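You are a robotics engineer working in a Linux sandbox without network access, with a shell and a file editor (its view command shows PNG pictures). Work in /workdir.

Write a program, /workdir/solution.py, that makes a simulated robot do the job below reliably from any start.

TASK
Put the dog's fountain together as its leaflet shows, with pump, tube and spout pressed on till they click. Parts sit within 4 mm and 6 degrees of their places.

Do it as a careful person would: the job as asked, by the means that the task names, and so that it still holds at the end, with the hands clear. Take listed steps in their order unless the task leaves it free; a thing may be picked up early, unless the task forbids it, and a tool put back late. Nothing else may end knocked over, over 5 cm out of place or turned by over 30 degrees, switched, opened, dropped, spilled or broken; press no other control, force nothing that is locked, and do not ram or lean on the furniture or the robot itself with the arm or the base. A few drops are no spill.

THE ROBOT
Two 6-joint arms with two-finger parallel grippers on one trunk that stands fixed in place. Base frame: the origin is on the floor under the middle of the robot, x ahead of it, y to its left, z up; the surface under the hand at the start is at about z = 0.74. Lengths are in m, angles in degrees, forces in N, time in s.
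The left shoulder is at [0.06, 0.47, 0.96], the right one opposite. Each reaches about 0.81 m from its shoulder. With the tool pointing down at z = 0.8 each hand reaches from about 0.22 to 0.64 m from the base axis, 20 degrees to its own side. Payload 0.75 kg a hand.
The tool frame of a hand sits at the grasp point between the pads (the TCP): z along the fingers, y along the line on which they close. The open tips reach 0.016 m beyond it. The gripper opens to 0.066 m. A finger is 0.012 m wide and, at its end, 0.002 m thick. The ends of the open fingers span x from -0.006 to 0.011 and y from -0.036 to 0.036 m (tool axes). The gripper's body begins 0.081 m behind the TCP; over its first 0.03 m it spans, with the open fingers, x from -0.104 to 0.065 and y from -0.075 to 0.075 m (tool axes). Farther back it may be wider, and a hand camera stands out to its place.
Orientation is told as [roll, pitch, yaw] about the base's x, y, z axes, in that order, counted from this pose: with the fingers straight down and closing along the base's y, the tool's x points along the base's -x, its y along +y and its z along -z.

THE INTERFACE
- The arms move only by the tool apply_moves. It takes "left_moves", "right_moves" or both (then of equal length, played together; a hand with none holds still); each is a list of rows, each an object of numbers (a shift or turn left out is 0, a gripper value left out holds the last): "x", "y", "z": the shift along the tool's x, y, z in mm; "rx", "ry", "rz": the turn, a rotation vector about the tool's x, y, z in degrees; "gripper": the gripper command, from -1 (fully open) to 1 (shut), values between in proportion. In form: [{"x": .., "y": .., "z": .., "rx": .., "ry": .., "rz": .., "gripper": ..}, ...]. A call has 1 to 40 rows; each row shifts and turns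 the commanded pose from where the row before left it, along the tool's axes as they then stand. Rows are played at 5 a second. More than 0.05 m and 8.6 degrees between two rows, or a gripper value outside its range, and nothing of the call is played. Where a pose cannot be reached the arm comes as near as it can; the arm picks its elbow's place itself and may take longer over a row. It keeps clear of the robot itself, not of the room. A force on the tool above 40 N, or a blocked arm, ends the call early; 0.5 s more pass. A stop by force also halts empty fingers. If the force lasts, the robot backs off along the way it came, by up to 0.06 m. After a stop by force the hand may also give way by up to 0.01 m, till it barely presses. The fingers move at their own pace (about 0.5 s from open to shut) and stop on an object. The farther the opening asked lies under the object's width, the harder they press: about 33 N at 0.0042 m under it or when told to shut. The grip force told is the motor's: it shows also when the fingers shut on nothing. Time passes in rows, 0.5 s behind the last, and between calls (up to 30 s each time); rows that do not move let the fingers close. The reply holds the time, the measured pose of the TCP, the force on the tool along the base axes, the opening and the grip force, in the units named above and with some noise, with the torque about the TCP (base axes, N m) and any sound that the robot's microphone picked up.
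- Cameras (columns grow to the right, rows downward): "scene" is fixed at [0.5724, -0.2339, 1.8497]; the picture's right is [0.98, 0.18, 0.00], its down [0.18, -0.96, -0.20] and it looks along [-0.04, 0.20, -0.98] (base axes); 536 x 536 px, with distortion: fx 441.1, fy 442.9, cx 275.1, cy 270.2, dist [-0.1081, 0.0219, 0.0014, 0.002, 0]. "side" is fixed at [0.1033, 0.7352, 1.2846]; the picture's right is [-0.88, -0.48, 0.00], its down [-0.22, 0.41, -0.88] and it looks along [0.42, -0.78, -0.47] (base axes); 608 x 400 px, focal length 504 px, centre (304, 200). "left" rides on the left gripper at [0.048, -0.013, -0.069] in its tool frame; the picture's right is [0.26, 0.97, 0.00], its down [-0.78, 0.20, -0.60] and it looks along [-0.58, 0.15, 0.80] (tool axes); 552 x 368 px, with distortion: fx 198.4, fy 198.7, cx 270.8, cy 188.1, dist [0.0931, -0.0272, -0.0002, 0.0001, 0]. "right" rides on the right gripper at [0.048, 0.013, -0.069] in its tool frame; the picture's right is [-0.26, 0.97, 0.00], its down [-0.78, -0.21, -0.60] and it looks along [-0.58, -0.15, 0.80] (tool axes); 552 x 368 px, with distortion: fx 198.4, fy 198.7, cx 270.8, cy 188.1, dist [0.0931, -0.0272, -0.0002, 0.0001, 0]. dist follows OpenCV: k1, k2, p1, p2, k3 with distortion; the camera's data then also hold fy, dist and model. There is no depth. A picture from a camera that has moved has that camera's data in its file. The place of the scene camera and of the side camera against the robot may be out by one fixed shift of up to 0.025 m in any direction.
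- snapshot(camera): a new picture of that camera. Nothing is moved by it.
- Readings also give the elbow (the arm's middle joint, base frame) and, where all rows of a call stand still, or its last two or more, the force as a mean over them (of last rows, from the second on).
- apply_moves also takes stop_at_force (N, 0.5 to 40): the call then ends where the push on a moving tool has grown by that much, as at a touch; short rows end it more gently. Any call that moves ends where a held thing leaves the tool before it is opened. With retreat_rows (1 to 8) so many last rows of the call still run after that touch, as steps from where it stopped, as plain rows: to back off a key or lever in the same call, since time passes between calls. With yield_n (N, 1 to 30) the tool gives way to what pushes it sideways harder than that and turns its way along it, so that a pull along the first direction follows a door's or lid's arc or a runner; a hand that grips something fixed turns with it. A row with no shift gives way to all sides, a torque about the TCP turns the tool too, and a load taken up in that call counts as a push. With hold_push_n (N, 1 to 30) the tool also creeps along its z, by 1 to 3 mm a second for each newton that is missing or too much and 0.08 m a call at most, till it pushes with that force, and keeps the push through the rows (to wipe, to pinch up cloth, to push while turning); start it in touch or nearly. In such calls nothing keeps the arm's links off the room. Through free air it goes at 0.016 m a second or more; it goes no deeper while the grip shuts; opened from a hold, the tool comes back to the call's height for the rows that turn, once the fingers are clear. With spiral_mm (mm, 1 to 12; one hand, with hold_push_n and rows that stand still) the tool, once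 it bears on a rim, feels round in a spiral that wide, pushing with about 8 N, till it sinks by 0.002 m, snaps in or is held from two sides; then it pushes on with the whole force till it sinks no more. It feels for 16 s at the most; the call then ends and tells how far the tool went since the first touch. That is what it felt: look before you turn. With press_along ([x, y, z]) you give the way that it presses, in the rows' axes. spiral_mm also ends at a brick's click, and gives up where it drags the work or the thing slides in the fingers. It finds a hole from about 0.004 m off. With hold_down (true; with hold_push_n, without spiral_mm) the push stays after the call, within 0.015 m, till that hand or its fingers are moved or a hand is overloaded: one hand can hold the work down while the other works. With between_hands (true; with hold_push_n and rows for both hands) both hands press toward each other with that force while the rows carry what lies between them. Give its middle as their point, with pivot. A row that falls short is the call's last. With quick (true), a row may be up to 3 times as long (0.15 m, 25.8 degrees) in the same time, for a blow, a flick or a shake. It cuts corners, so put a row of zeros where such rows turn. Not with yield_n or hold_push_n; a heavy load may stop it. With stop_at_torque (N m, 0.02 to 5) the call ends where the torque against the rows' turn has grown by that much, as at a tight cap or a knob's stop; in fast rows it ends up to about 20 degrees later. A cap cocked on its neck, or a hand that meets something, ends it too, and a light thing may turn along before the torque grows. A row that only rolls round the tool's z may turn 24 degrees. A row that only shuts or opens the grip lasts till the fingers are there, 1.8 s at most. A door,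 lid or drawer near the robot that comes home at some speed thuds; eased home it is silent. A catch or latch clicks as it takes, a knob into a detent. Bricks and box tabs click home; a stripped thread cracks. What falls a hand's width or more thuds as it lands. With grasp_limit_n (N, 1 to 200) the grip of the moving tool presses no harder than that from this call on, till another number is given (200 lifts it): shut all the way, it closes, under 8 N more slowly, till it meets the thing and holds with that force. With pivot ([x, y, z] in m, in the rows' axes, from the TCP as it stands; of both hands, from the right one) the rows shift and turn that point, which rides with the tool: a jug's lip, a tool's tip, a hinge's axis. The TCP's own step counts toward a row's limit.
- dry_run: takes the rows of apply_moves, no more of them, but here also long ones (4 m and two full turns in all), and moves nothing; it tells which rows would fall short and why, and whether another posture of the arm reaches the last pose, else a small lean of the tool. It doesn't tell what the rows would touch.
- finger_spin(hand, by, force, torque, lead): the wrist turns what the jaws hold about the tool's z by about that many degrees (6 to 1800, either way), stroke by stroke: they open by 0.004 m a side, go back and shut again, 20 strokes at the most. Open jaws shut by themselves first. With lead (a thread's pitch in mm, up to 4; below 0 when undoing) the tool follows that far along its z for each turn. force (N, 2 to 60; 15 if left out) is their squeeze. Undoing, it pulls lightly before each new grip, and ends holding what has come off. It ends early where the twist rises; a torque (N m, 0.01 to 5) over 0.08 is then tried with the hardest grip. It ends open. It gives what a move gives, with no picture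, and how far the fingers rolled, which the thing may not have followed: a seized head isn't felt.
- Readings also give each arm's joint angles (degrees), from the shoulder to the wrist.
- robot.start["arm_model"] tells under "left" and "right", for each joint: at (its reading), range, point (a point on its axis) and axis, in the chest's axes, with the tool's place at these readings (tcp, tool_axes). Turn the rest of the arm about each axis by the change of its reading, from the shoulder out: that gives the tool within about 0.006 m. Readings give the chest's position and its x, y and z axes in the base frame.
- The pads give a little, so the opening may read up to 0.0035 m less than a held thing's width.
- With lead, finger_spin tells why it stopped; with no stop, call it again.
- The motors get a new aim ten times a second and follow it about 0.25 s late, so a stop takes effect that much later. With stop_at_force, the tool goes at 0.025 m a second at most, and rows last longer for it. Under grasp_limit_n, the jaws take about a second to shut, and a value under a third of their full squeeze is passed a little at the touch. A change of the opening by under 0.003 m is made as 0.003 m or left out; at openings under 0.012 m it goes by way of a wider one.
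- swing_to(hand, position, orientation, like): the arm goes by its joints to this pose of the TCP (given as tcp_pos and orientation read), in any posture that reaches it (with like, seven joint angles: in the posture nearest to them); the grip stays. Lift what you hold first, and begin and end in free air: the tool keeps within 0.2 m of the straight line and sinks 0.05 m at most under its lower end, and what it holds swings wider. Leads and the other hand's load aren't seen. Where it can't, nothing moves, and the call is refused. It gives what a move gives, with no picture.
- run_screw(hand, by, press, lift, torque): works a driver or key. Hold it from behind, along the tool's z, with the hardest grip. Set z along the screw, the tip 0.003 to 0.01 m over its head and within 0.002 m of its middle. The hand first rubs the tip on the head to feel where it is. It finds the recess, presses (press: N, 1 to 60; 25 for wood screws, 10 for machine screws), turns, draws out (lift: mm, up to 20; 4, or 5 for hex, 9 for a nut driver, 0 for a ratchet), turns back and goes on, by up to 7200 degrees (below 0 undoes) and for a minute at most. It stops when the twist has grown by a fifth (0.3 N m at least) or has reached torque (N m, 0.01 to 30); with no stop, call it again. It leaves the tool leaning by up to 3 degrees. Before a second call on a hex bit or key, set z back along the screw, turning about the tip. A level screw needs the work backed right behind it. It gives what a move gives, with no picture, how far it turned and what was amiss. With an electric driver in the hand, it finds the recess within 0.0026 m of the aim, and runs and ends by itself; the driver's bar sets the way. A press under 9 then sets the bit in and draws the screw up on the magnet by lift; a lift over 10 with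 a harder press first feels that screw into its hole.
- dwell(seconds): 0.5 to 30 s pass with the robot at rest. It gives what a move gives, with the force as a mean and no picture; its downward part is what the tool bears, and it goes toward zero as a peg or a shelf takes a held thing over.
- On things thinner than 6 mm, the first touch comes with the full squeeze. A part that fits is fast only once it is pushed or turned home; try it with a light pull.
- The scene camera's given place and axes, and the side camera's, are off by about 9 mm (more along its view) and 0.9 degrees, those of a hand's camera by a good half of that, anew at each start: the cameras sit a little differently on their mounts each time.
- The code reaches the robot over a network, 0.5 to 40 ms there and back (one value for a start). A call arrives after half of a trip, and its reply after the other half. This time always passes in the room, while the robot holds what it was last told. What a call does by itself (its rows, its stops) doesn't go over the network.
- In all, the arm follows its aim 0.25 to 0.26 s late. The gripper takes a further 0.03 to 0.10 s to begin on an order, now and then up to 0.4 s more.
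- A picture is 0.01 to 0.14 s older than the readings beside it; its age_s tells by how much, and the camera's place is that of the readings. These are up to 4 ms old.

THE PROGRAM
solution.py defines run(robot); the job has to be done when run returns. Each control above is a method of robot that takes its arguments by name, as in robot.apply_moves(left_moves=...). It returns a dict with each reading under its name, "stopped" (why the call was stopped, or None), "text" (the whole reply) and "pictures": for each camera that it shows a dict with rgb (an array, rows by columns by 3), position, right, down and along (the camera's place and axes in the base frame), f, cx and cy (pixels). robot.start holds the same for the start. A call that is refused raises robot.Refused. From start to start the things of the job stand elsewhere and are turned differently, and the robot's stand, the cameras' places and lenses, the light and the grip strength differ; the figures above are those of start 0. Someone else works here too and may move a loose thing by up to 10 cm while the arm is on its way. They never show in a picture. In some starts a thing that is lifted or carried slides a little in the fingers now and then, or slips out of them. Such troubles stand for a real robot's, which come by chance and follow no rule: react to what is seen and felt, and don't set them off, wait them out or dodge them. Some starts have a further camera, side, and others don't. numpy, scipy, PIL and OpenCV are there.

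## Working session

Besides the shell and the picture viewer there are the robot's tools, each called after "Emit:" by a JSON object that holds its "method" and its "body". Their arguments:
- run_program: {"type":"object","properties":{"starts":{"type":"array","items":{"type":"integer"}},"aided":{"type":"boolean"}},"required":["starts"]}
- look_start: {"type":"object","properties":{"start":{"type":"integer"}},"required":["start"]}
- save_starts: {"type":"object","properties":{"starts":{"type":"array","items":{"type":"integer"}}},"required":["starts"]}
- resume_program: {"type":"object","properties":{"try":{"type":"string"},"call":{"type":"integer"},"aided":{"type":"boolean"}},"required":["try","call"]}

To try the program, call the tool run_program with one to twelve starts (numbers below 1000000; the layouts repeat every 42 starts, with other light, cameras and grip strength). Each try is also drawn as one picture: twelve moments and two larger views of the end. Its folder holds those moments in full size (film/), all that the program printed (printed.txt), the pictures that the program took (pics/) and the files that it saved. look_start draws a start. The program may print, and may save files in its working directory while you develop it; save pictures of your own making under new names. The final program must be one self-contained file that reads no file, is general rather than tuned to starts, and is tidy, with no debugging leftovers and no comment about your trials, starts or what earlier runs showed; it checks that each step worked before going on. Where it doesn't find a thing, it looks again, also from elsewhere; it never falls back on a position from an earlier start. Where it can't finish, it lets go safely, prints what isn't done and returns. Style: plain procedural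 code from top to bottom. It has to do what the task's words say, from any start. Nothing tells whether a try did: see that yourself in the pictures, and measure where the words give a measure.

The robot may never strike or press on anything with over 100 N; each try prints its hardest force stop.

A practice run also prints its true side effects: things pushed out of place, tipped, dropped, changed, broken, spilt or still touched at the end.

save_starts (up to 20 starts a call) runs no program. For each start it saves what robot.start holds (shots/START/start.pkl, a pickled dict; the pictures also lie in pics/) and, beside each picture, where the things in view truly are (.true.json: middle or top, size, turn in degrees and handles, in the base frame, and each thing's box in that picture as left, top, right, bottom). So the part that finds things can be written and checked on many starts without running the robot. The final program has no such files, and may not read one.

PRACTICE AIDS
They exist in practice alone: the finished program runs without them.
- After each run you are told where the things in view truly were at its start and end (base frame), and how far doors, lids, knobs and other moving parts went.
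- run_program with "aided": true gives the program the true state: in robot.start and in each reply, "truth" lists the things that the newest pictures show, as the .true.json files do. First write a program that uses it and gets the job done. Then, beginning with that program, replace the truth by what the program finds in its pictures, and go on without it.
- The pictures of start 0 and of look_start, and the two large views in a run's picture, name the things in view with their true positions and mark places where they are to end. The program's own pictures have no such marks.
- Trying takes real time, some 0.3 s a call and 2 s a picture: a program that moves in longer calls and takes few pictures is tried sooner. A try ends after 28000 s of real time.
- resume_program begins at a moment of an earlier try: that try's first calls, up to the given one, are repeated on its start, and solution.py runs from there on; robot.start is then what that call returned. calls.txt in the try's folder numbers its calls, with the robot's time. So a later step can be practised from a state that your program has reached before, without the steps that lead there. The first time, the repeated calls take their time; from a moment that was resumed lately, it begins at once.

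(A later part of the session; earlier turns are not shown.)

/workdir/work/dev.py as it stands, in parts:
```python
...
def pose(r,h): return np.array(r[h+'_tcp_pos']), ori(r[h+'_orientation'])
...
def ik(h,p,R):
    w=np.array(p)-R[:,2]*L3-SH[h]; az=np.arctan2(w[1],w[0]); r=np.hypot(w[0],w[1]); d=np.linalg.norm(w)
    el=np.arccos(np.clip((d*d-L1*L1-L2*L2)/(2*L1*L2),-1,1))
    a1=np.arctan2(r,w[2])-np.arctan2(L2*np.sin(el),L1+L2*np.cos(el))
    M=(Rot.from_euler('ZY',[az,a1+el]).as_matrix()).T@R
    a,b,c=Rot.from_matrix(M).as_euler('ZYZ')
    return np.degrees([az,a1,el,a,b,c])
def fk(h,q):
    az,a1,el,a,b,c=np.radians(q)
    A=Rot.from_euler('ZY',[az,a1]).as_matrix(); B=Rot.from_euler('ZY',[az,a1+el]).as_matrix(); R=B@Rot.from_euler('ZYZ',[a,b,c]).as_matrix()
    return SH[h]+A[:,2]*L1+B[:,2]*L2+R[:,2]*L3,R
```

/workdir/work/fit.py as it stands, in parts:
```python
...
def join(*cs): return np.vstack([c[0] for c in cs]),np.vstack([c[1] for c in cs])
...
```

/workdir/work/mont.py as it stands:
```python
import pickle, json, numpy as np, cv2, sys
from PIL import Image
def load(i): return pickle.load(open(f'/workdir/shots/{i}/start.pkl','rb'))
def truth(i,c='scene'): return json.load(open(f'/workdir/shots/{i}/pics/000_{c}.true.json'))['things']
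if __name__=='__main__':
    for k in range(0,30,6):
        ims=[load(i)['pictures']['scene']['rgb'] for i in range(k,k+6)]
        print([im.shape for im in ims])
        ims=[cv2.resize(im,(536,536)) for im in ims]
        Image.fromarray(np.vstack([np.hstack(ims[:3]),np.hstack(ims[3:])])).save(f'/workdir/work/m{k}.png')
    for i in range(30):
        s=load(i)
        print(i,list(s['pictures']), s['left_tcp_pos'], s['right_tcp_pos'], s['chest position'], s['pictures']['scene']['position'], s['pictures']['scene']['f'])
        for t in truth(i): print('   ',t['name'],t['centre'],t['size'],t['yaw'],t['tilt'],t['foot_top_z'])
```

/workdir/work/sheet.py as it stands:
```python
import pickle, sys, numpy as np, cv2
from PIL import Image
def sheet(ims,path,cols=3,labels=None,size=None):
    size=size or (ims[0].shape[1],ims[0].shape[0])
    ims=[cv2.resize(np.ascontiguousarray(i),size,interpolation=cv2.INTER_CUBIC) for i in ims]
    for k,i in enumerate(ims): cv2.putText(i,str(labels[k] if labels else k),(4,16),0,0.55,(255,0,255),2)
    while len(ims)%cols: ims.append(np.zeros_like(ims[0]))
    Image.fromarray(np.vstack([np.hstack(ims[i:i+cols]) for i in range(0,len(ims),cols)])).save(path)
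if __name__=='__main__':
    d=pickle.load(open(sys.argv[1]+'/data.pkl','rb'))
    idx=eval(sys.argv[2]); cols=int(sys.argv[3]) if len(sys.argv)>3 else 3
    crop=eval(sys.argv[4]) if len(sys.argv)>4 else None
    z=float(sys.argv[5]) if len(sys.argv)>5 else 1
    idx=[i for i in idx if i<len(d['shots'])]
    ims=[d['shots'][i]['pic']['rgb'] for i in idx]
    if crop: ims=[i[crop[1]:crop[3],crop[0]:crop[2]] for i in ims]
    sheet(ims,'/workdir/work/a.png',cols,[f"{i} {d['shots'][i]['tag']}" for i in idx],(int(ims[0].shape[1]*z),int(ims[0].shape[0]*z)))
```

```bash
cd /workdir; python3 - <<'E'
import sys; sys.path.insert(0,'work')
from mont import *
import json
print(json.dumps(truth(0))[:2500])
for i in range(30):
    t=truth(i)
    print(i,' | '.join(f"{x['name'].split()[-1][:4]} {x['centre'][0]:.2f},{x['centre'][1]:.2f}"+(f",{x['yaw']:.0f}" if x['name'].split()[-1] in('basin','tray','plate','board') else '') for x in sorted(t,key=lambda x:x['name'])))
E
```

```text
[{"name": "fountain basin", "centre": [0.563, -0.058, 0.787], "size": [0.21, 0.15, 0.075], "yaw": -107.0, "tilt": 0, "foot_top_z": [0.75, 0.825], "box": [237, 233, 330, 337]}, {"name": "foam ring", "centre": [0.33, -0.198, 0.761], "size": [0.058, 0.055, 0.022], "yaw": 147.0, "tilt": 0, "foot_top_z": [0.75, 0.772], "box": [168, 313, 193, 338]}, {"name": "filter tray", "centre": [0.608, 0.203, 0.762], "size": [0.196, 0.136, 0.024], "yaw": 133.0, "tilt": 0, "foot_top_z": [0.75, 0.774], "box": [278, 151, 361, 236]}, {"name": "carbon filter", "centre": [0.443, 0.308, 0.757], "size": [0.052, 0.052, 0.015], "yaw": -114.0, "tilt": 0, "foot_top_z": [0.75, 0.765], "box": [255, 136, 274, 156]}, {"name": "carbon filter", "centre": [0.383, 0.138, 0.757], "size": [0.052, 0.052, 0.015], "yaw": -155.0, "tilt": 0, "foot_top_z":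 [0.75, 0.765], "box": [220, 191, 239, 212]}, {"name": "drinking plate", "centre": [0.609, -0.341, 0.762], "size": [0.212, 0.152, 0.025], "yaw": -114.0, "tilt": 0, "foot_top_z": [0.75, 0.775], "box": [232, 354, 330, 461]}, {"name": "water pump", "centre": [0.388, 0.044, 0.77], "size": [0.04, 0.04, 0.04], "yaw": -92.0, "tilt": 0, "foot_top_z": [0.75, 0.79], "box": [215, 226, 232, 244]}, {"name": "riser tube", "centre": [0.381, -0.131, 0.788], "size": [0.016, 0.016, 0.076], "yaw": -92.0, "tilt": 0, "foot_top_z": [0.75, 0.826], "box": [198, 295, 210, 306]}, {"name": "spout cap", "centre": [0.435, -0.269, 0.763], "size": [0.042, 0.042, 0.027], "yaw": 14.0, "tilt": 0, "foot_top_z": [0.75, 0.777], "box": [206, 354, 224, 372]}, {"name": "beige work board", "centre": [0.484, -0.05, 0.749], "size": [0.86, 0.33, 0.018], "yaw": -92.0, "tilt": 0, "foot_top_z": [0.74, 0.758], "box": [146, 116, 350, 469]}]
0 boar 0.48,-0.05,-92 | filt 0.44,0.31 | filt 0.38,0.14 | plat 0.61,-0.34,-114 | tray 0.61,0.20,133 | ring 0.33,-0.20 | basi 0.56,-0.06,-107 | tube 0.38,-0.13 | cap 0.43,-0.27 | pump 0.39,0.04
1 boar 0.48,-0.02,-91 | filt 0.39,0.32 | filt 0.39,0.21 | plat 0.58,-0.37,-62 | tray 0.56,0.23,-13 | ring 0.54,-0.19 | basi 0.55,0.02,-94 | tube 0.38,-0.11 | cap 0.36,-0.30 | pump 0.38,0.11
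2 boar 0.54,-0.15,-95 | filt 0.55,0.00 | filt 0.46,0.14 | plat 0.61,-0.48,99 | tray 0.64,0.17,29 | ring 0.37,-0.39 | basi 0.64,-0.20,109 | tube 0.43,-0.23 | cap 0.37,-0.21 | pump 0.43,-0.03
3 boar 0.47,0.07,-89 | filt 0.41,0.41 | filt 0.34,0.24 | plat 0.57,-0.17,143 | tray 0.59,0.27,-175 | ring 0.36,-0.22 | shor 0.46,0.74 | shor 0.45,0.74 | basi 0.47,0.09,-176 | tube 0.37,-0.01 | cap 0.31,-0.10 | pump 0.50,0.40
4 boar 0.47,-0.01,-93 | filt 0.44,0.32 | filt 0.38,0.13 | plat 0.56,-0.30,-117 | tray 0.60,0.28,163 | ring 0.34,-0.01 | basi 0.56,-0.01,78 | tube 0.37,-0.10 | cap 0.31,-0.20 | pump 0.46,0.15
5 boar 0.43,-0.01,-89 | filt 0.35,0.30 | filt 0.34,0.16 | plat 0.55,-0.25,177 | tray 0.55,0.27,-155 | ring 0.36,-0.21 | basi 0.53,0.06,10 | tube 0.33,-0.09 | cap 0.52,-0.10 | pump 0.33,0.40
6 boar 0.47,-0.28,-89 | filt 0.36,0.05 | filt 0.34,-0.06 | plat 0.57,-0.53,108 | tray 0.57,0.00,-153 | ring 0.41,-0.56 | basi 0.60,-0.22,-171 | tube 0.37,-0.36 | cap 0.33,-0.31 | pump 0.34,-0.18
7 boar 0.48,-0.14,-94 | filt 0.41,0.27 | filt 0.42,0.03 | plat 0.53,-0.45,89 | tray 0.58,0.21,-94 | ring 0.32,-0.01 | basi 0.51,-0.18,84 | tube 0.38,-0.22 | cap 0.37,-0.12 | pump 0.38,0.11
8 boar 0.48,-0.01,-89 | filt 0.36,0.35 | filt 0.43,0.20 | plat 0.53,-0.32,89 | tray 0.57,0.33,76 | ring 0.38,0.07 | basi 0.55,-0.01,-10 | tube 0.38,-0.10 | cap 0.39,-0.17 | pump 0.43,0.34
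9 boar 0.47,-0.07,-89 | filt 0.37,0.30 | filt 0.38,0.09 | plat 0.54,-0.29,-178 | tray 0.58,0.20,151 | ring 0.36,-0.11 | basi 0.59,-0.07,-146 | tube 0.37,-0.16 | cap 0.35,-0.21 | pump 0.39,0.03
10 boar 0.42,-0.04,-90 | filt 0.29,0.34 | filt 0.33,0.24 | plat 0.55,-0.31,60 | tray 0.51,0.25,142 | ring 0.34,-0.03 | basi 0.52,-0.01,-9 | tube 0.32,-0.12 | cap 0.38,-0.30 | pump 0.30,0.15
11 boar 0.42,0.04,-91 | filt 0.34,0.41 | filt 0.30,0.29 | plat 0.52,-0.24,-15 | tray 0.50,0.28,-173 | ring 0.29,0.04 | basi 0.50,0.03,-14 | tube 0.32,-0.05 | cap 0.33,-0.21 | pump 0.34,0.14
12 boar 0.49,-0.01,-88 | filt 0.41,0.33 | filt 0.36,0.17 | plat 0.61,-0.27,75 | tray 0.60,0.24,-44 | ring 0.39,-0.01 | basi 0.59,-0.04,-165 | tube 0.39,-0.10 | cap 0.42,-0.23 | pump 0.35,0.09
13 boar 0.47,0.01,-90 | filt 0.40,0.31 | filt 0.38,0.17 | plat 0.59,-0.31,-63 | tray 0.60,0.30,47 | ring 0.53,-0.10 | basi 0.60,0.05,-161 | tube 0.37,-0.07 | cap 0.34,-0.15 | pump 0.37,0.10
14 boar 0.41,-0.10,-90 | filt 0.33,0.18 | filt 0.30,0.07 | plat 0.49,-0.40,137 | tray 0.53,0.15,17 | ring 0.32,-0.08 | basi 0.52,-0.11,-114 | tube 0.32,-0.18 | cap 0.27,-0.37 | pump 0.31,-0.01
15 boar 0.42,0.07,-89 | filt 0.35,0.38 | filt 0.30,0.28 | plat 0.53,-0.17,-29 | tray 0.52,0.33,171 | ring 0.33,0.04 | basi 0.55,0.11,-104 | tube 0.33,-0.02 | cap 0.32,-0.23 | pump 0.32,0.15
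16 boar 0.44,0.04,-92 | filt 0.40,0.36 | filt 0.52,0.16 | plat 0.53,-0.31,-104 | tray 0.56,0.30,-5 | ring 0.27,0.17 | basi 0.54,0.00,172 | tube 0.33,-0.04 | cap 0.37,-0.18 | pump 0.36,0.17
17 boar 0.42,-0.11,-90 | filt 0.33,0.25 | filt 0.38,0.14 | plat 0.54,-0.40,-159 | tray 0.55,0.19,43 | ring 0.29,-0.27 | basi 0.56,-0.08,106 | tube 0.33,-0.20 | cap 0.27,-0.39 | pump 0.36,0.01
18 boar 0.49,-0.06,-88 | filt 0.35,0.34 | filt 0.36,0.15 | plat 0.59,-0.31,10 | tray 0.56,0.28,142 | ring 0.34,-0.07 | basi 0.53,-0.02,-84 | tube 0.39,-0.15 | cap 0.35,-0.35 | pump 0.41,0.23
19 boar 0.47,-0.03,-92 | filt 0.35,0.30 | filt 0.36,0.15 | plat 0.54,-0.32,151 | tray 0.56,0.32,-159 | ring 0.33,-0.04 | basi 0.53,-0.06,86 | tube 0.36,-0.11 | cap 0.36,0.04 | pump 0.59,0.15
20 boar 0.51,0.01,-93 | filt 0.42,0.36 | filt 0.40,0.25 | plat 0.60,-0.32,-166 | tray 0.57,0.37,-87 | ring 0.35,0.03 | basi 0.58,0.08,15 | tube 0.41,-0.07 | cap 0.34,-0.27 | pump 0.42,0.15
21 boar 0.49,-0.07,-93 | filt 0.60,0.15 | filt 0.50,0.11 | plat 0.58,-0.38,-25 | tray 0.56,0.30,-99 | ring 0.34,-0.08 | basi 0.59,-0.08,-69 | tube 0.39,-0.15 | cap 0.34,-0.25 | pump 0.42,0.05
22 boar 0.49,-0.16,-91 | filt 0.43,0.24 | filt 0.39,0.10 | plat 0.58,-0.43,144 | tray 0.59,0.18,126 | ring 0.39,-0.43 | basi 0.58,-0.20,-12 | tube 0.39,-0.24 | cap 0.31,-0.18 | pump 0.46,-0.04
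23 boar 0.46,0.03,-89 | filt 0.37,0.41 | filt 0.39,0.25 | plat 0.49,-0.23,51 | tray 0.58,0.28,20 | ring 0.36,0.08 | basi 0.61,0.04,-100 | tube 0.36,-0.05 | cap 0.32,-0.21 | pump 0.36,0.16
24 boar 0.48,0.00,-92 | filt 0.41,0.29 | filt 0.40,0.19 | plat 0.57,-0.32,-41 | tray 0.62,0.27,-106 | ring 0.31,-0.14 | basi 0.53,0.00,-92 | tube 0.38,-0.08 | cap 0.41,-0.21 | pump 0.41,0.11
25 boar 0.47,-0.05,-88 | filt 0.38,0.35 | filt 0.52,0.08 | plat 0.58,-0.36,154 | tray 0.57,0.30,-147 | ring 0.38,-0.08 | basi 0.60,-0.08,172 | tube 0.38,-0.14 | cap 0.35,-0.33 | pump 0.41,0.11
26 boar 0.48,-0.03,-90 | filt 0.39,0.32 | filt 0.49,0.12 | plat 0.59,-0.29,-43 | tray 0.57,0.27,-27 | ring 0.39,0.03 | basi 0.55,-0.05,1 | tube 0.38,-0.12 | cap 0.35,-0.18 | pump 0.41,0.11
27 boar 0.51,-0.07,-93 | filt 0.58,0.29 | filt 0.42,0.17 | plat 0.57,-0.33,-93 | tray 0.61,0.12,12 | ring 0.42,-0.27 | basi 0.59,-0.10,5 | tube 0.40,-0.15 | cap 0.38,-0.36 | pump 0.46,0.31
28 boar 0.48,-0.05,-90 | filt 0.38,0.32 | filt 0.36,0.14 | plat 0.59,-0.27,16 | tray 0.57,0.30,96 | ring 0.34,-0.28 | basi 0.56,-0.02,-3 | tube 0.38,-0.13 | cap 0.40,-0.19 | pump 0.40,0.06
29 boar 0.45,-0.03,-94 | filt 0.37,0.28 | filt 0.37,0.18 | plat 0.53,-0.28,-169 | tray 0.55,0.21,-141 | ring 0.31,-0.04 | basi 0.53,-0.06,-166 | tube 0.35,-0.11 | cap 0.31,-0.18 | pump 0.36,0.09
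```

```bash
cd /workdir; cat > work/t.py <<'E'
import sys; sys.path.insert(0,'/workdir/work')
from dev import *
np.set_printoptions(precision=3,suppress=True,linewidth=170)
def jac(h,q):
    p,R=fk(h,q); J=[]
    for j in range(6):
        d=np.zeros(6); d[j]=1e-3; p2,R2=fk(h,q+d)
        J.append(np.r_[p2-p,Rot.from_matrix(R2@R.T).as_rotvec()]/np.radians(1e-3))
    return np.array(J).T
for f in ('007_start10','007_start11'):
  d=pickle.load(open(f'runs/{f}/data.pkl','rb'))
  for h in ('right','left'):
    A=[];B=[];Q=[]
    for tag,hh,pc,Rc,r in d['log']:
        if hh!=h: continue
        q=ik(h,*pose(r,h)); qc=ik(h,pc,Rc)
        F=np.r_[r.get(h+'_mean force',r[h+'_wrist_force']),r[h+'_torque']]
        A.append(jac(h,q).T@F); B.append(qc-q); Q.append(q)
    A=np.array(A);B=np.array(B);Q=np.array(Q)
    print(f,h,len(A))
    for j in range(6):
        a1=np.radians(Q[:,1]); a2=a1+np.radians(Q[:,2])
        X=np.c_[A[:,j],np.ones(len(A))]
        c=np.linalg.lstsq(X,B[:,j],rcond=None)[0]; e=B[:,j]-X@c
        X2=np.c_[X,np.sin(a1),np.sin(a2)]; c2=np.linalg.lstsq(X2,B[:,j],rcond=None)[0]; e2=B[:,j]-X2@c2
        print('  ',j,'deg/Nm',c,'res',e.std().round(3),'sd',B[:,j].std().round(3),'tau range',A[:,j].min().round(2),A[:,j].max().round(2),c2,e2.std().round(3))
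print(d['log'][5][4]['text'])
print(d['shots'][0]['pic']['position'],d['shots'][0]['pic']['right'])
E
OMP_NUM_THREADS=1 python3 work/t.py
```

```text
007_start10 right 138
   0 deg/Nm [-0.284 -0.025] res 0.271 sd 0.278 tau range -0.71 0.69 [-0.274  0.429 -0.985  0.262] 0.21
   1 deg/Nm [ 0.    -0.461] res 0.53 sd 0.53 tau range -1.72 2.37 [-0.006 -3.53  -0.965  3.917] 0.518
   2 deg/Nm [-0.142  0.074] res 0.281 sd 0.41 tau range -3.8 4.23 [-0.145  0.86   1.146 -1.675] 0.231
   3 deg/Nm [ 1.959 -0.428] res 0.581 sd 0.619 tau range -0.27 0.31 [ 1.002 -6.225  1.754  4.778] 0.317
   4 deg/Nm [ 0.01  -0.191] res 0.178 sd 0.179 tau range -3.2 3.09 [ 0.005 -1.556 -0.35   1.68 ] 0.173
   5 deg/Nm [-3.597  0.071] res 0.382 sd 0.459 tau range -0.14 0.15 [-3.094  4.727 -0.787 -4.281] 0.226
007_start10 left 42
   0 deg/Nm [-0.242 -0.01 ] res 0.245 sd 0.255 tau range -0.55 0.74 [-0.315 -0.2    0.371  0.034] 0.234
   1 deg/Nm [ 0.056 -0.481] res 0.535 sd 0.536 tau range -0.23 1.94 [ 0.022 -0.611  0.127  0.111] 0.535
   2 deg/Nm [-0.155  0.054] res 0.319 sd 0.487 tau range -3.08 3.7 [-0.187  0.858  1.102 -1.353] 0.265
   3 deg/Nm [-0.164  0.84 ] res 0.533 sd 0.534 tau range -0.38 0.33 [-0.301  5.197 -0.349 -4.623] 0.363
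   4 deg/Nm [-0.019 -0.108] res 0.24 sd 0.241 tau range -2.08 2.55 [-0.013 -0.442 -0.198  0.454] 0.237
   5 deg/Nm [-3.374 -0.616] res 0.657 sd 0.737 tau range -0.2 0.16 [-2.926 -5.867  0.643  5.477] 0.437
007_start11 right 138
   0 deg/Nm [-0.165  0.065] res 0.246 sd 0.249 tau range -0.77 0.8 [-0.174 -0.404 -1.243  1.413] 0.159
   1 deg/Nm [ 0.051 -0.512] res 0.537 sd 0.54 tau range -1.79 2.75 [ 0.045 -3.386 -0.783  3.578] 0.528
   2 deg/Nm [-0.159  0.059] res 0.254 sd 0.456 tau range -4.35 4.55 [-0.162  0.424  0.923 -1.068] 0.212
   3 deg/Nm [ 1.511 -0.484] res 0.513 sd 0.538 tau range -0.31 0.3 [ 0.747 -5.185  1.56   3.774] 0.281
   4 deg/Nm [ 0.025 -0.094] res 0.148 sd 0.154 tau range -3.5 3.23 [ 0.027  0.216 -0.172 -0.194] 0.143
   5 deg/Nm [-4.198  0.067] res 0.438 sd 0.496 tau range -0.13 0.14 [-3.233  3.224 -1.529 -2.191] 0.243
007_start11 left 42
   0 deg/Nm [-0.259 -0.031] res 0.242 sd 0.254 tau range -0.54 0.54 [-0.266  0.923  0.439 -1.236] 0.225
   1 deg/Nm [ 0.208 -0.206] res 0.307 sd 0.32 tau range -0.69 1.45 [ 0.203 -0.306 -0.007  0.117] 0.307
   2 deg/Nm [-0.095  0.119] res 0.325 sd 0.39 tau range -2.91 3.57 [-0.149 -0.092  0.961 -0.102] 0.287
   3 deg/Nm [-0.764  0.388] res 0.438 sd 0.459 tau range -0.32 0.35 [-0.699  2.119 -0.344 -1.788] 0.399
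   4 deg/Nm [-0.042 -0.164] res 0.25 sd 0.256 tau range -1.94 2.65 [ 0.003 -0.346 -0.552  0.398] 0.236
   5 deg/Nm [-2.693 -0.315] res 0.475 sd 0.534 tau range -0.13 0.18 [-2.637 -2.317  0.555  2.001] 0.416
time_s: 8.4
left_tcp_pos: [0.2997, 0.5489, 1.0298]
left_orientation: [-0.7, -0.3, 0.1]
left_wrist_force: [0.3, -1.1, 1.8]
left_mean force: [-0.01, -1.13, 1.53]
left_torque: [0.05, 0.01, 0.08]
left_gripper_width: 0.066
left_grip_force: 0.0
left_joint angles: [-18.8, -19.9, 0.0, 116.2, 0.7, 83.7, -18.9]
left_elbow: [0.017, 0.455, 1.262]
right_tcp_pos: [0.4002, -0.0472, 0.8856]
right_orientation: [0.2, -0.6, 50.7]
right_wrist_force: [0.9, 1.3, 4.1]
right_mean force: [0.81, 1.37, 3.18]
right_torque: [-0.03, 0.05, -0.08]
right_gripper_width: 0.066
right_grip_force: 0.0
right_joint angles: [51.1, 42.2, 0.0, 58.7, 0.2, 78.5, 0.4]
right_elbow: [0.214, -0.2789, 1.1421]
chest position: [0.0001, 0.0001, 0.96]
chest axes: [[1.0, 0.0, 0.0], [0.0, 1.0, 0.0], [0.0, 0.0, 1.0]]
[ 0.459 -0.252  0.977] [0.676 0.679 0.287]
```

```bash
cd /workdir; mkdir -p work/src; cat > work/src/p0_head.py <<'E'
"""Puts the dog's fountain together: pump, foam ring, tube, tray, two filters, plate and spout.

Lengths are in metres and angles in radians. A pose is a 4 x 4 matrix in the base frame.
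"""
from types import SimpleNamespace

import cv2
import numpy as np

DEG = np.pi / 180
MM = 0.001
HANDS = ("left", "right")

# All that the program knows; run() fills it in.
world = SimpleNamespace()


class Trouble(Exception):
    """A step did not work out."""


# ---------------------------------------------------------------- geometry

def turn(vector):
    return cv2.Rodrigues(np.array(vector, float))[0]


def turn_vector(matrix):
    return cv2.Rodrigues(np.ascontiguousarray(matrix))[0].ravel()


def about_x(angle):
    c, s = np.cos(angle), np.sin(angle)
    return np.array([[1, 0, 0], [0, c, -s], [0, s, c]])


def about_y(angle):
    c, s = np.cos(angle), np.sin(angle)
    return np.array([[c, 0, s], [0, 1, 0], [-s, 0, c]])


def about_z(angle):
    c, s = np.cos(angle), np.sin(angle)
    return np.array([[c, -s, 0], [s, c, 0], [0, 0, 1]])


def pose_of(position, axes=None):
    pose = np.eye(4)
    pose[:3, 3] = position
    if axes is not None:
        pose[:3, :3] = axes
    return pose


def inverse(pose):
    return pose_of(-pose[:3, :3].T @ pose[:3, 3], pose[:3, :3].T)


def apply(pose, points):
    return np.asarray(points) @ pose[:3, :3].T + pose[:3, 3]


def shifted(pose, shift):
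    return pose_of(pose[:3, 3] + shift, pose[:3, :3])


def raised(pose, height):
    return shifted(pose, [0, 0, height])


def unit(vectors):
    return vectors / (np.linalg.norm(vectors, axis=-1, keepdims=True) + 1e-12)


def wrap(angle, period=2 * np.pi):
    return (angle + period / 2) % period - period / 2


def yaw_of(pose):
    return np.arctan2(pose[1, 0], pose[0, 0])


def tilt_of(pose):
    return np.arccos(np.clip(pose[2, 2], -1, 1))


def between(first, second, share):
    swing = turn_vector(second[:3, :3] @ first[:3, :3].T)
    return pose_of(first[:3, 3] + share * (second[:3, 3] - first[:3, 3]), turn(share * swing) @ first[:3, :3])


def gap_between(first, second):
    """Distance and angle from one pose to another."""
    cosine = (np.sum(first[:3, :3] * second[:3, :3]) - 1) / 2
    return np.linalg.norm(first[:3, 3] - second[:3, 3]), np.arccos(np.clip(cosine, -1, 1))

E
cat > work/exp.py <<'E'
# experiment helpers: known calibration + truth
import sys, pickle
exec(open('/workdir/work/src/p0_head.py').read())
np.set_printoptions(precision=1,suppress=True,linewidth=200)
SHOULDER={'left':np.array([0.06,0.47,0.96]),'right':np.array([0.06,-0.47,0.96])}
UPPER,FORE,HAND=0.3058,0.3,0.1997
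DOWN=np.diag([-1.,1,-1])
def forward(hand,q):
    waist=about_z(q[0]); upper=waist@about_y(q[1]); fore=waist@about_y(q[1]+q[2])
    axes=fore@about_z(q[3])@about_y(q[4])@about_z(q[5])
    return pose_of(SHOULDER[hand]+UPPER*upper[:,2]+FORE*fore[:,2]+HAND*axes[:,2],axes)
def joints_for(hand,pose):
    w=pose[:3,3]-HAND*pose[:3,2]-SHOULDER[hand]
    el=np.arccos(np.clip((w@w-UPPER**2-FORE**2)/(2*UPPER*FORE),-1,1)); az=np.arctan2(w[1],w[0])
    sh=np.arctan2(np.hypot(w[0],w[1]),w[2])-np.arctan2(FORE*np.sin(el),UPPER+FORE*np.cos(el))
    m=(about_z(az)@about_y(sh+el)).T@pose[:3,:3]
    s=1 if m[0,2]>=0 else -1
    return np.array([az,sh,el,np.arctan2(s*m[1,2],s*m[0,2]),s*np.arccos(np.clip(m[2,2],-1,1)),np.arctan2(s*m[2,1],-s*m[2,0])])
CAL={(10,'right'):((1.1,0.2,-0.3,-3.7,1.4,-2.1),(3.9,1.7,-1.3)),(10,'left'):((-1.7,0.4,-0.6,3.6,-1.0,1.9),(-2.2,2.2,0)),
     (11,'right'):((0.2,0,0,-2.8,3.8,3.1),(11.1,6.9,-0.5)),(11,'left'):((0.1,0.1,-0.3,-0.9,-0.7,-1.5),(-2.5,2.6,0))}
W=world
def out(*a):
    with open('log.txt','a') as f: print(*a,file=f)
def read(h,r=None):
    r=r or W.r; a,b,c=np.array(r[h+'_orientation'])*DEG
    return pose_of(r[h+'_tcp_pos'],about_z(c)@about_y(b)@about_x(a)@DOWN)
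def qread(h): return joints_for(h,read(h))
def true(h): return shifted(forward(h,qread(h)+W.dq[h]),W.b[h])
def qfor(h,T): return joints_for(h,shifted(T,-W.b[h]))-W.dq[h]
def begin(robot,n):
    W.robot=robot; W.r=robot.start; W.truth=robot.start.get('truth'); W.shots=[]; W.log=[]
    W.dq={h:np.array(CAL[n,h][0])*DEG for h in HANDS}; W.b={h:np.array(CAL[n,h][1])*MM for h in HANDS}
    W.cmd={h:read(h) for h in HANDS}; W.dir={h:np.ones(6,int) for h in HANDS}
    W.lag={h:np.array([[-.2,-1.0,-.6,-.2,-.2,-.3],[.25,.2,.45,.2,.1,.3]])*DEG for h in HANDS}
def thing(n,k=0): return [t for t in W.truth if n in t['name']][k]
def foot(n,k=0):
    t=thing(n,k); return np.array([t['centre'][0],t['centre'][1],t['foot_top_z'][0]])
def note(h,tag):
    r=W.r; T=true(h); e=(read(h)[:3,3]-W.cmd[h][:3,3])*1000
    extra=[l for l in r['text'].split('\n') if not l.startswith(('left','right','chest','time_s','truth'))]
    out(f"{tag:8s} t={r['time_s']:.1f} {h[0]} p={T[:3,3]*1000} read-cmd={e} F={r.get(h+'_mean force',r[h+'_wrist_force'])} w={r[h+'_gripper_width']*1000:.1f} g={r[h+'_grip_force']} {r['stopped'] or ''} {' '.join(extra)[:300]}")
    W.log.append((tag,h,W.cmd[h].copy(),{k:v for k,v in r.items() if k!='pictures'}))
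def play(h,poses,still=0,**kw):
    rows=[]
    for P in poses:
        d,a=gap_between(W.cmd[h],P); n=max(1,int(np.ceil(max(d/0.045,a/(8*DEG))))); A=W.cmd[h]
        for i in range(n):
            B=between(A,P,(i+1)/n); D=inverse(W.cmd[h])@B
            rows.append(dict(zip(('x','y','z','rx','ry','rz'),map(float,np.r_[D[:3,3]*1000,turn_vector(D[:3,:3])/DEG])))); W.cmd[h]=B
    rows+=[{}]*still
    for i in range(0,len(rows),40): W.r=W.robot.apply_moves(**{h+'_moves':rows[i:i+40]},**kw)
    return W.r
def follow(h,qs,learn=True,still=1,**kw):
    q0=prev=qread(h); ps=[]; J=np.arange(6)
    for q in qs:
        d=q-prev; m=np.abs(d)>0.03*DEG; W.dir[h][m]=d[m]>0; prev=np.where(m,q,prev)
        ps.append(forward(h,q+W.lag[h][W.dir[h],J]))
    play(h,ps,still,**kw); e=qs[-1]-qread(h)
    if learn:
        short=e*(2*W.dir[h]-1)>0; moved=np.abs(qread(h)-q0)>0.05*DEG
        W.lag[h][W.dir[h],J]+=np.where(short|moved,e,0).clip(-DEG,DEG)
def line(h,T,step=0.03,tag='line',**kw):
    A=true(h); d,a=gap_between(A,T); n=max(1,int(np.ceil(max(d/step,a/(6*DEG)))))
    follow(h,[qfor(h,between(A,T,(i+1)/n)) for i in range(n)],**kw); note(h,tag)
def swing(h,T,tag='swing'):
    a=qread(h); b=qfor(h,T); n=int(np.ceil(max(gap_between(true(h),T)[0]/0.03,np.abs(b-a).max()/(5*DEG),1)))
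    follow(h,[a+(b-a)*(i+1)/n for i in range(n)]); note(h,tag)
def settle(h,T,tol=0.4*MM,n=6):
    es=[]
    for i in range(n+1):
        d,a=gap_between(true(h),T); es.append(round(d*1000,1))
        if d<tol or i==n: break
        follow(h,[qfor(h,T)])
    out('   settle',es,round(a/DEG,2),W.lag[h].ravel()/DEG*10)
def grip(h,w,**kw):
    W.r=W.robot.apply_moves(**{h+'_moves':[{'gripper':float(np.clip(1-w/0.033,-1,1))}]},**kw); note(h,'grip')
def snap(c,tag=''):
    o=W.robot.snapshot(camera=c); p=o['pictures'][c]
    if 'truth' in o:
        for t in o['truth']:
            if 'filter'!=t['name'].split()[-1]: W.truth=[t if u['name']==t['name'] else u for u in W.truth]
        W.now=o['truth']
    W.shots.append(dict(tag=tag,cam=c,pic=p,r={k:v for k,v in W.r.items() if k!='pictures'},truth=o.get('truth'),true={h:true(h) for h in HANDS}))
def tell(*names):
    for t in W.now:
        if any(n in t['name'] for n in names): out('      truth',t['name'],np.array(t['centre'])*1000,t['yaw'],t['tilt'],t['foot_top_z'])
def save(): pickle.dump(dict(log=W.log,shots=W.shots,truth=W.truth),open('data.pkl','wb'))
def azim(h,p): return np.arctan2(p[1]-SHOULDER[h][1],p[0]-SHOULDER[h][0])
def tool(h,p,tilt=0,spin=0,az=None):
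    return pose_of(p,about_z(azim(h,p) if az is None else az*DEG)@about_y(-tilt*DEG)@about_z(spin*DEG)@DOWN)
def stretch(h,T): return np.linalg.norm(T[:3,3]-HAND*T[:3,2]-SHOULDER[h])
def park(h): swing(h,tool(h,[0.32,0.42*(1 if h=='left' else -1),1.0]),'park')
def pick(h,T,w=0.066,**kw):
    swing(h,raised(T,0.10)); line(h,raised(T,0.03)); settle(h,raised(T,0.03),1*MM); line(h,T,0.01); settle(h,T); grip(h,0,**kw)
E
cat > solution.py <<'E'
import sys; sys.path.insert(0,'/workdir/work')
from exp import *
def show(h,tag):
    o='left' if h=='right' else 'right'; s=1 if h=='right' else -1
    P=np.array([0.36,-0.06*s,0.92])
    swing(h,raised(true(h),0.12)); swing(h,tool(h,P+[0,0,0.03])); snap(h,tag)
    az=azim(h,P); d=np.array([np.cos(az),np.sin(az),0])
    for tilt,off,dz,lt in ((0,0.11,0.0,20),(75,0.09,0.0,20),(100,0.07,0.01,10)):
        swing(h,tool(h,P,tilt))
        A=about_z(-s*np.pi/2)@about_y(-lt*DEG)@DOWN
        swing(o,pose_of(P+[0.03,s*off*1.1,dz],A)); snap(o,tag)
        swing(o,pose_of(P+[0.03,s*0.25,0.03],A))
    swing(h,tool(h,P+[0,0,0.03]))
def run(robot):
    begin(robot,10)
    try:
        park('left'); park('right')
        for h,n,k,z,f in (('right','cap',0,0.020,20),('right','tube',0,0.055,20),('right','ring',0,0.019,3),('left','pump',0,0.022,30),('left','carbon',1,0.019,20)):
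            snap('scene'); T=tool(h,foot(n,k)+[0,0,z]); out('==',n,foot(n,k))
            pick(h,T,grasp_limit_n=f); snap(h,n); tell(n); show(h,n); tell(n)
            park('left' if h=='right' else 'right')
            swing(h,raised(T,0.10)); line(h,raised(T,0.02)); settle(h,raised(T,0.02),1*MM); line(h,T,0.005); grip(h,0.066); line(h,raised(T,0.10)); snap(h,n); tell(n); park(h)
    finally: save()
E
```

```text
(no output)
```

Emit:
{"method": "run_program", "body": {"starts": [10], "aided": true}}

```text
start 10: the program ran to its end; ended at 345 s after 221 calls; force stops 0; side effects: none; picture: runs/008_start10/film.png
truly, at the start (base frame, m): fountain basin middle [0.524, -0.013, 0.787], turned -9.0 degrees; foam ring middle [0.336, -0.025, 0.761], turned 73.0 degrees; filter tray middle [0.511, 0.251, 0.762], turned 142.0 degrees; carbon filter middle [0.289, 0.338, 0.757], turned -35.0 degrees; carbon filter middle [0.33, 0.241, 0.757], turned -96.0 degrees; drinking plate middle [0.552, -0.308, 0.762], turned 60.0 degrees; water pump middle [0.304, 0.151, 0.77], turned 107.0 degrees; riser tube middle [0.321, -0.125, 0.788], turned -90.0 degrees; spout cap middle [0.383, -0.304, 0.763], turned -16.0 degrees; beige work board middle [0.421, -0.04, 0.749], turned -90.0 degrees
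truly, at the end (base frame, m): fountain basin middle [0.524, -0.013, 0.787], turned -9.0 degrees; foam ring middle [0.335, -0.025, 0.761], turned 70.0 degrees; filter tray middle [0.511, 0.251, 0.762], turned 142.0 degrees; carbon filter middle [0.289, 0.338, 0.757], turned -35.0 degrees; carbon filter middle [0.33, 0.238, 0.757], turned -95.0 degrees; drinking plate middle [0.552, -0.308, 0.762], turned 60.0 degrees; water pump middle [0.302, 0.152, 0.77], turned 107.0 degrees; riser tube middle [0.308, -0.139, 0.763], turned -21.0 degrees; spout cap middle [0.385, -0.302, 0.763], turned -16.0 degrees
```

```bash
cd /workdir; cut -c1-190 runs/008_start10/log.txt | grep -v "^swing\|^park" | head -120; python3 work/sheet.py runs/008_start10 "[1,3,4,5,8,10,11,12,15,17,18,19]" 3
```

```text
== cap [ 0.4 -0.3  0.8]
line     t=9.5 r p=[ 385.7 -299.4  800.4] read-cmd=[2.1 6.7 4.6] F=[0.9, 1.4, 3.5] w=66.0 g=0.1  
   settle [np.float64(5.3), np.float64(1.7), np.float64(2.1), np.float64(1.1), np.float64(1.1), np.float64(0.4)] 0.25 [-4.  -8.  -1.5 -8.5  0.7  2.3  1.5  4.5  3.1 -8.5  1.6  7.3]
line     t=15.6 r p=[ 382.9 -302.8  770.5] read-cmd=[3.4 3.7 4.4] F=[1.3, -0.8, 3.4] w=66.0 g=0.1  
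   settle [np.float64(1.3), np.float64(1.6), np.float64(0.6), np.float64(0.7), np.float64(1.8), np.float64(1.9), np.float64(1.4)] 0.06 [ -4.7  -7.1   0.1 -13.6  -0.1   3.1   1.2   4.9   2.  
grip     t=22.8 r p=[ 380.6 -303.8  769.7] read-cmd=[1.3 4.7 3.5] F=[0.02, -0.57, 2.64] w=40.4 g=18.9  
      truth spout cap [ 382. -302.  764.] -16.0 0 [0.75, 0.777]
      truth spout cap [359. -51. 923.] -45.0 100 [0.891, 0.954]
line     t=65.0 r p=[ 381.5 -300.9  789.8] read-cmd=[1.7 7.5 5.1] F=[0.9, 0.0, 3.6] w=40.4 g=18.6  
   settle [np.float64(3.5), np.float64(1.1), np.float64(0.3)] 0.09 [ -5.4  -8.6  -2.9 -11.7  -4.4   3.5   1.8   5.5   4.9  -7.6   0.6   7.2]
line     t=68.5 r p=[ 383.8 -303.8  770. ] read-cmd=[2.3 6.4 5. ] F=[-1.2, 0.7, 7.5] w=40.4 g=18.4  
grip     t=69.4 r p=[ 383.4 -304.4  769.1] read-cmd=[2.  5.8 4.2] F=[-1.74, 0.53, 3.77] w=66.0 g=0.1  
line     t=70.9 r p=[ 382.7 -305.5  870.8] read-cmd=[-3.8 -0.8 -5.8] F=[0.2, -0.3, -5.5] w=66.0 g=0.1  
      truth spout cap [ 385. -302.  763.] -16.0 0 [0.75, 0.777]
== tube [ 0.3 -0.1  0.8]
line     t=77.3 r p=[ 324.1 -125.4  835.6] read-cmd=[3.8 1.5 6.6] F=[1.7, 1.2, 3.0] w=66.0 g=0.0  
   settle [np.float64(3.2), np.float64(2.4), np.float64(0.9)] 0.52 [ 5.2 -7.9 -4.7 -1.3 -0.3  1.9  3.3  5.8  2.8 -1.8 -1.5  2.5]
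line     t=80.7 r p=[ 320.2 -124.8  805.5] read-cmd=[3.  1.7 6.1] F=[0.4, 0.7, 2.2] w=66.0 g=0.0  
   settle [np.float64(1.0), np.float64(0.5), np.float64(1.1), np.float64(1.9), np.float64(1.8), np.float64(2.9), np.float64(2.4)] 0.47 [-3.  -9.4 -3.6 -0.4 -4.4 -1.5  2.6  5.   5.   0.4 -1.6
grip     t=88.7 r p=[ 321.3 -125.8  804.8] read-cmd=[-0.5  0.5 -3.4] F=[3.59, 5.03, -2.94] w=14.8 g=19.1  
      truth riser tube [ 321. -124.  788.] -91.0 0 [0.75, 0.826]
      truth riser tube [370. -44. 932.] -17.0 101 [0.914, 0.95]
line     t=129.5 r p=[ 321.8 -124.9  823.5] read-cmd=[1.3 4.  5. ] F=[0.4, 0.6, 3.6] w=14.0 g=19.8  
   settle [np.float64(1.7), np.float64(1.8), np.float64(2.7), np.float64(1.6), np.float64(1.3), np.float64(0.3)] 0.24 [-1.6 -8.4 -3.8 -0.7  2.5  1.2  3.2  4.9  2.4 -1.2  1.9  1.8]
line     t=135.6 r p=[ 320.8 -124.8  807.5] read-cmd=[0.9 4.2 7.2] F=[-0.2, 1.9, 2.9] w=14.0 g=19.5  
grip     t=136.7 r p=[ 320.3 -124.8  807. ] read-cmd=[0.4 4.2 6.7] F=[-0.41, 0.96, 3.02] w=65.9 g=0.1  
line     t=138.2 r p=[ 320.6 -125.7  904.4] read-cmd=[-3.2 -1.3 -8.9] F=[-0.6, 0.2, -5.1] w=65.9 g=0.1  
      truth riser tube [ 308. -139.  763.] -21.0 99 [0.747, 0.779]
== ring [ 0.3 -0.   0.8]
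line     t=146.0 r p=[336.6 -20.2 803.5] read-cmd=[1.9 3.6 6.4] F=[1.4, 1.0, 3.3] w=65.9 g=0.0  
   settle [np.float64(6.6), np.float64(1.8), np.float64(4.6), np.float64(1.8), np.float64(2.7), np.float64(2.7), np.float64(0.7)] 0.14 [-2.2 -9.6 -3.5 -0.2  0.2 -4.7  1.   2.   2.3  0.2 -1.5
line     t=152.8 r p=[337.4 -23.6 773.9] read-cmd=[3.3 2.7 7.7] F=[1.0, 1.2, 3.6] w=65.9 g=0.1  
   settle [np.float64(5.3), np.float64(1.0), np.float64(1.7), np.float64(1.4), np.float64(0.9), np.float64(0.2)] 0.45 [ -2.2 -12.1  -0.3  -0.7  -1.5  -1.4   1.4   3.7   3.6   0.8  -0.6   2.1
grip     t=158.5 r p=[336.3 -24.6 770.3] read-cmd=[-1.1 -3.5 -9.9] F=[1.13, 1.0, -1.91] w=55.0 g=2.0  
      truth foam ring [336. -24. 761.] 72.0 0 [0.75, 0.772]
      truth foam ring [366. -49. 924.] -179.0 101 [0.888, 0.961]
line     t=198.0 r p=[334.7 -24.  788.3] read-cmd=[-0.2  4.6  5.7] F=[-0.6, -0.4, 2.6] w=46.5 g=1.7  
   settle [np.float64(1.8), np.float64(1.8), np.float64(1.4), np.float64(0.7)] 0.34 [ -2.8 -15.4   0.2  -0.2  -6.8  -0.7   2.    1.7  10.3  -0.2  -0.6   1.2]
line     t=202.2 r p=[335.6 -26.7 769.6] read-cmd=[3.5 1.2 6.8] F=[-0.9, -2.3, 6.1] w=46.7 g=2.1  
grip     t=203.1 r p=[336.4 -25.9 768.5] read-cmd=[4.3 1.9 5.7] F=[0.59, -0.21, 3.51] w=65.7 g=0.1  
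line     t=204.8 r p=[336.9 -25.5 869.2] read-cmd=[  1.5  -3.6 -13.9] F=[0.3, -0.5, -4.6] w=65.7 g=0.1  
      truth foam ring [335. -25. 761.] 70.0 0 [0.75, 0.772]
== pump [0.3 0.2 0.8]
line     t=212.4 l p=[305.8 149.8 803.8] read-cmd=[ 4.1 -3.8  6.3] F=[2.5, -1.4, 3.6] w=66.0 g=0.0  
   settle [np.float64(2.8), np.float64(1.2), np.float64(1.6), np.float64(1.6), np.float64(2.7), np.float64(1.0), np.float64(1.5)] 0.39 [-0.8 -6.9  0.3  3.1 -6.3 -0.8  2.1  4.8  9.9  2.3 -4. 
line     t=219.4 l p=[303.5 151.2 771.8] read-cmd=[ 2.2 -6.3  6.6] F=[0.3, -1.7, 3.1] w=66.0 g=0.0  
   settle [np.float64(0.6), np.float64(2.1), np.float64(1.0), np.float64(0.9), np.float64(0.9), np.float64(0.5), np.float64(0.8)] 0.26 [-1.6 -8.9 -0.1  1.5 -6.5 -5.   2.1  3.   9.2  2.3 -1.2
grip     t=226.3 l p=[303.5 151.  771.5] read-cmd=[-1.5 -1.2  2.1] F=[-3.75, 3.88, 1.15] w=38.7 g=33.1  
      truth water pump [303. 150. 770.] 107.0 0 [0.75, 0.79]
      truth water pump [363.  58. 922.] 13.0 100 [0.893, 0.951]
line     t=267.7 l p=[304.3 150.8 787.1] read-cmd=[ 3.4 -5.9  4. ] F=[0.4, -1.4, 2.4] w=38.7 g=32.8  
   settle [np.float64(4.9), np.float64(3.1), np.float64(1.4), np.float64(1.2), np.float64(0.5)] 0.27 [  0.7 -12.8   2.1   1.6  -3.8  -2.7   1.8  -0.9  11.8  -0.3  -3.9   0.1]
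line     t=273.1 l p=[303.  152.3 772.9] read-cmd=[ 2.7 -4.7  4.4] F=[1.9, -0.8, 2.2] w=38.7 g=32.7  
grip     t=274.0 l p=[303.4 153.2 772.7] read-cmd=[ 3.1 -3.8  4.2] F=[0.12, 0.59, 2.2] w=65.7 g=0.1  
line     t=275.5 l p=[303.  153.2 873. ] read-cmd=[-3.1  3.1 -7.1] F=[-0.3, 0.8, -5.7] w=65.7 g=0.1  
      truth water pump [302. 152. 770.] 107.0 0 [0.75, 0.79]
== carbon [0.3 0.2 0.8]
line     t=281.8 l p=[331.4 240.5 801.9] read-cmd=[ 3.6 -3.   5.9] F=[1.0, -1.0, 3.0] w=65.7 g=0.1  
   settle [np.float64(3.3), np.float64(0.7)] 0.24 [ -4.5  -5.3   0.4   7.8  -3.1 -10.7   4.2   5.6   5.6   9.6   0.4  -0.6]
line     t=284.2 l p=[328.9 240.7 768.4] read-cmd=[ 3.4 -3.2  4.6] F=[0.5, 1.2, 1.8] w=65.7 g=0.0  
   settle [np.float64(1.3), np.float64(1.4), np.float64(0.7), np.float64(0.7), np.float64(0.7), np.float64(1.2), np.float64(1.4)] 0.69 [-0.5 -5.9  1.   6.2 -6.  -5.8  3.5  3.7  8.2  5.  -6.3
grip     t=291.0 l p=[327.6 241.9 768.9] read-cmd=[ 0.1 -1.5 -0.7] F=[3.41, -2.85, -1.79] w=50.1 g=18.9  
      truth carbon filter [289. 338. 757.] -35.0 0 [0.75, 0.765]
      truth carbon filter [327. 240. 758.] -96.0 1 [0.75, 0.766]
      truth carbon filter [289. 338. 757.] -35.0 0 [0.75, 0.765]
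      truth carbon filter [368.  50. 925.] -150.0 100 [0.888, 0.962]
line     t=333.3 l p=[328.  242.8 789.2] read-cmd=[ 1.  -6.   6.1] F=[1.1, -2.2, 4.3] w=50.1 g=19.2  
   settle [np.float64(2.7), np.float64(3.8), np.float64(1.1), np.float64(1.7), np.float64(1.1), np.float64(1.1), np.float64(1.0)] 0.39 [ -0.6 -10.1  -0.4   7.1  -6.5  -5.8   3.6   3.8   8.  
line     t=340.5 l p=[330.6 240.2 769.5] read-cmd=[ 2.4 -7.   5.3] F=[1.2, -2.3, 2.0] w=50.1 g=18.9  
grip     t=341.4 l p=[329.4 241.2 769. ] read-cmd=[ 1.1 -6.1  4.8] F=[-0.37, -0.54, 2.65] w=66.0 g=0.0  
line     t=343.1 l p=[331.5 241.  870.7] read-cmd=[-4.5 -0.8 -4.7] F=[-1.2, 0.0, -4.9] w=66.0 g=0.1  
      truth carbon filter [289. 338. 757.] -35.0 0 [0.75, 0.765]
      truth carbon filter [330. 238. 757.] -95.0 0 [0.75, 0.765]
```

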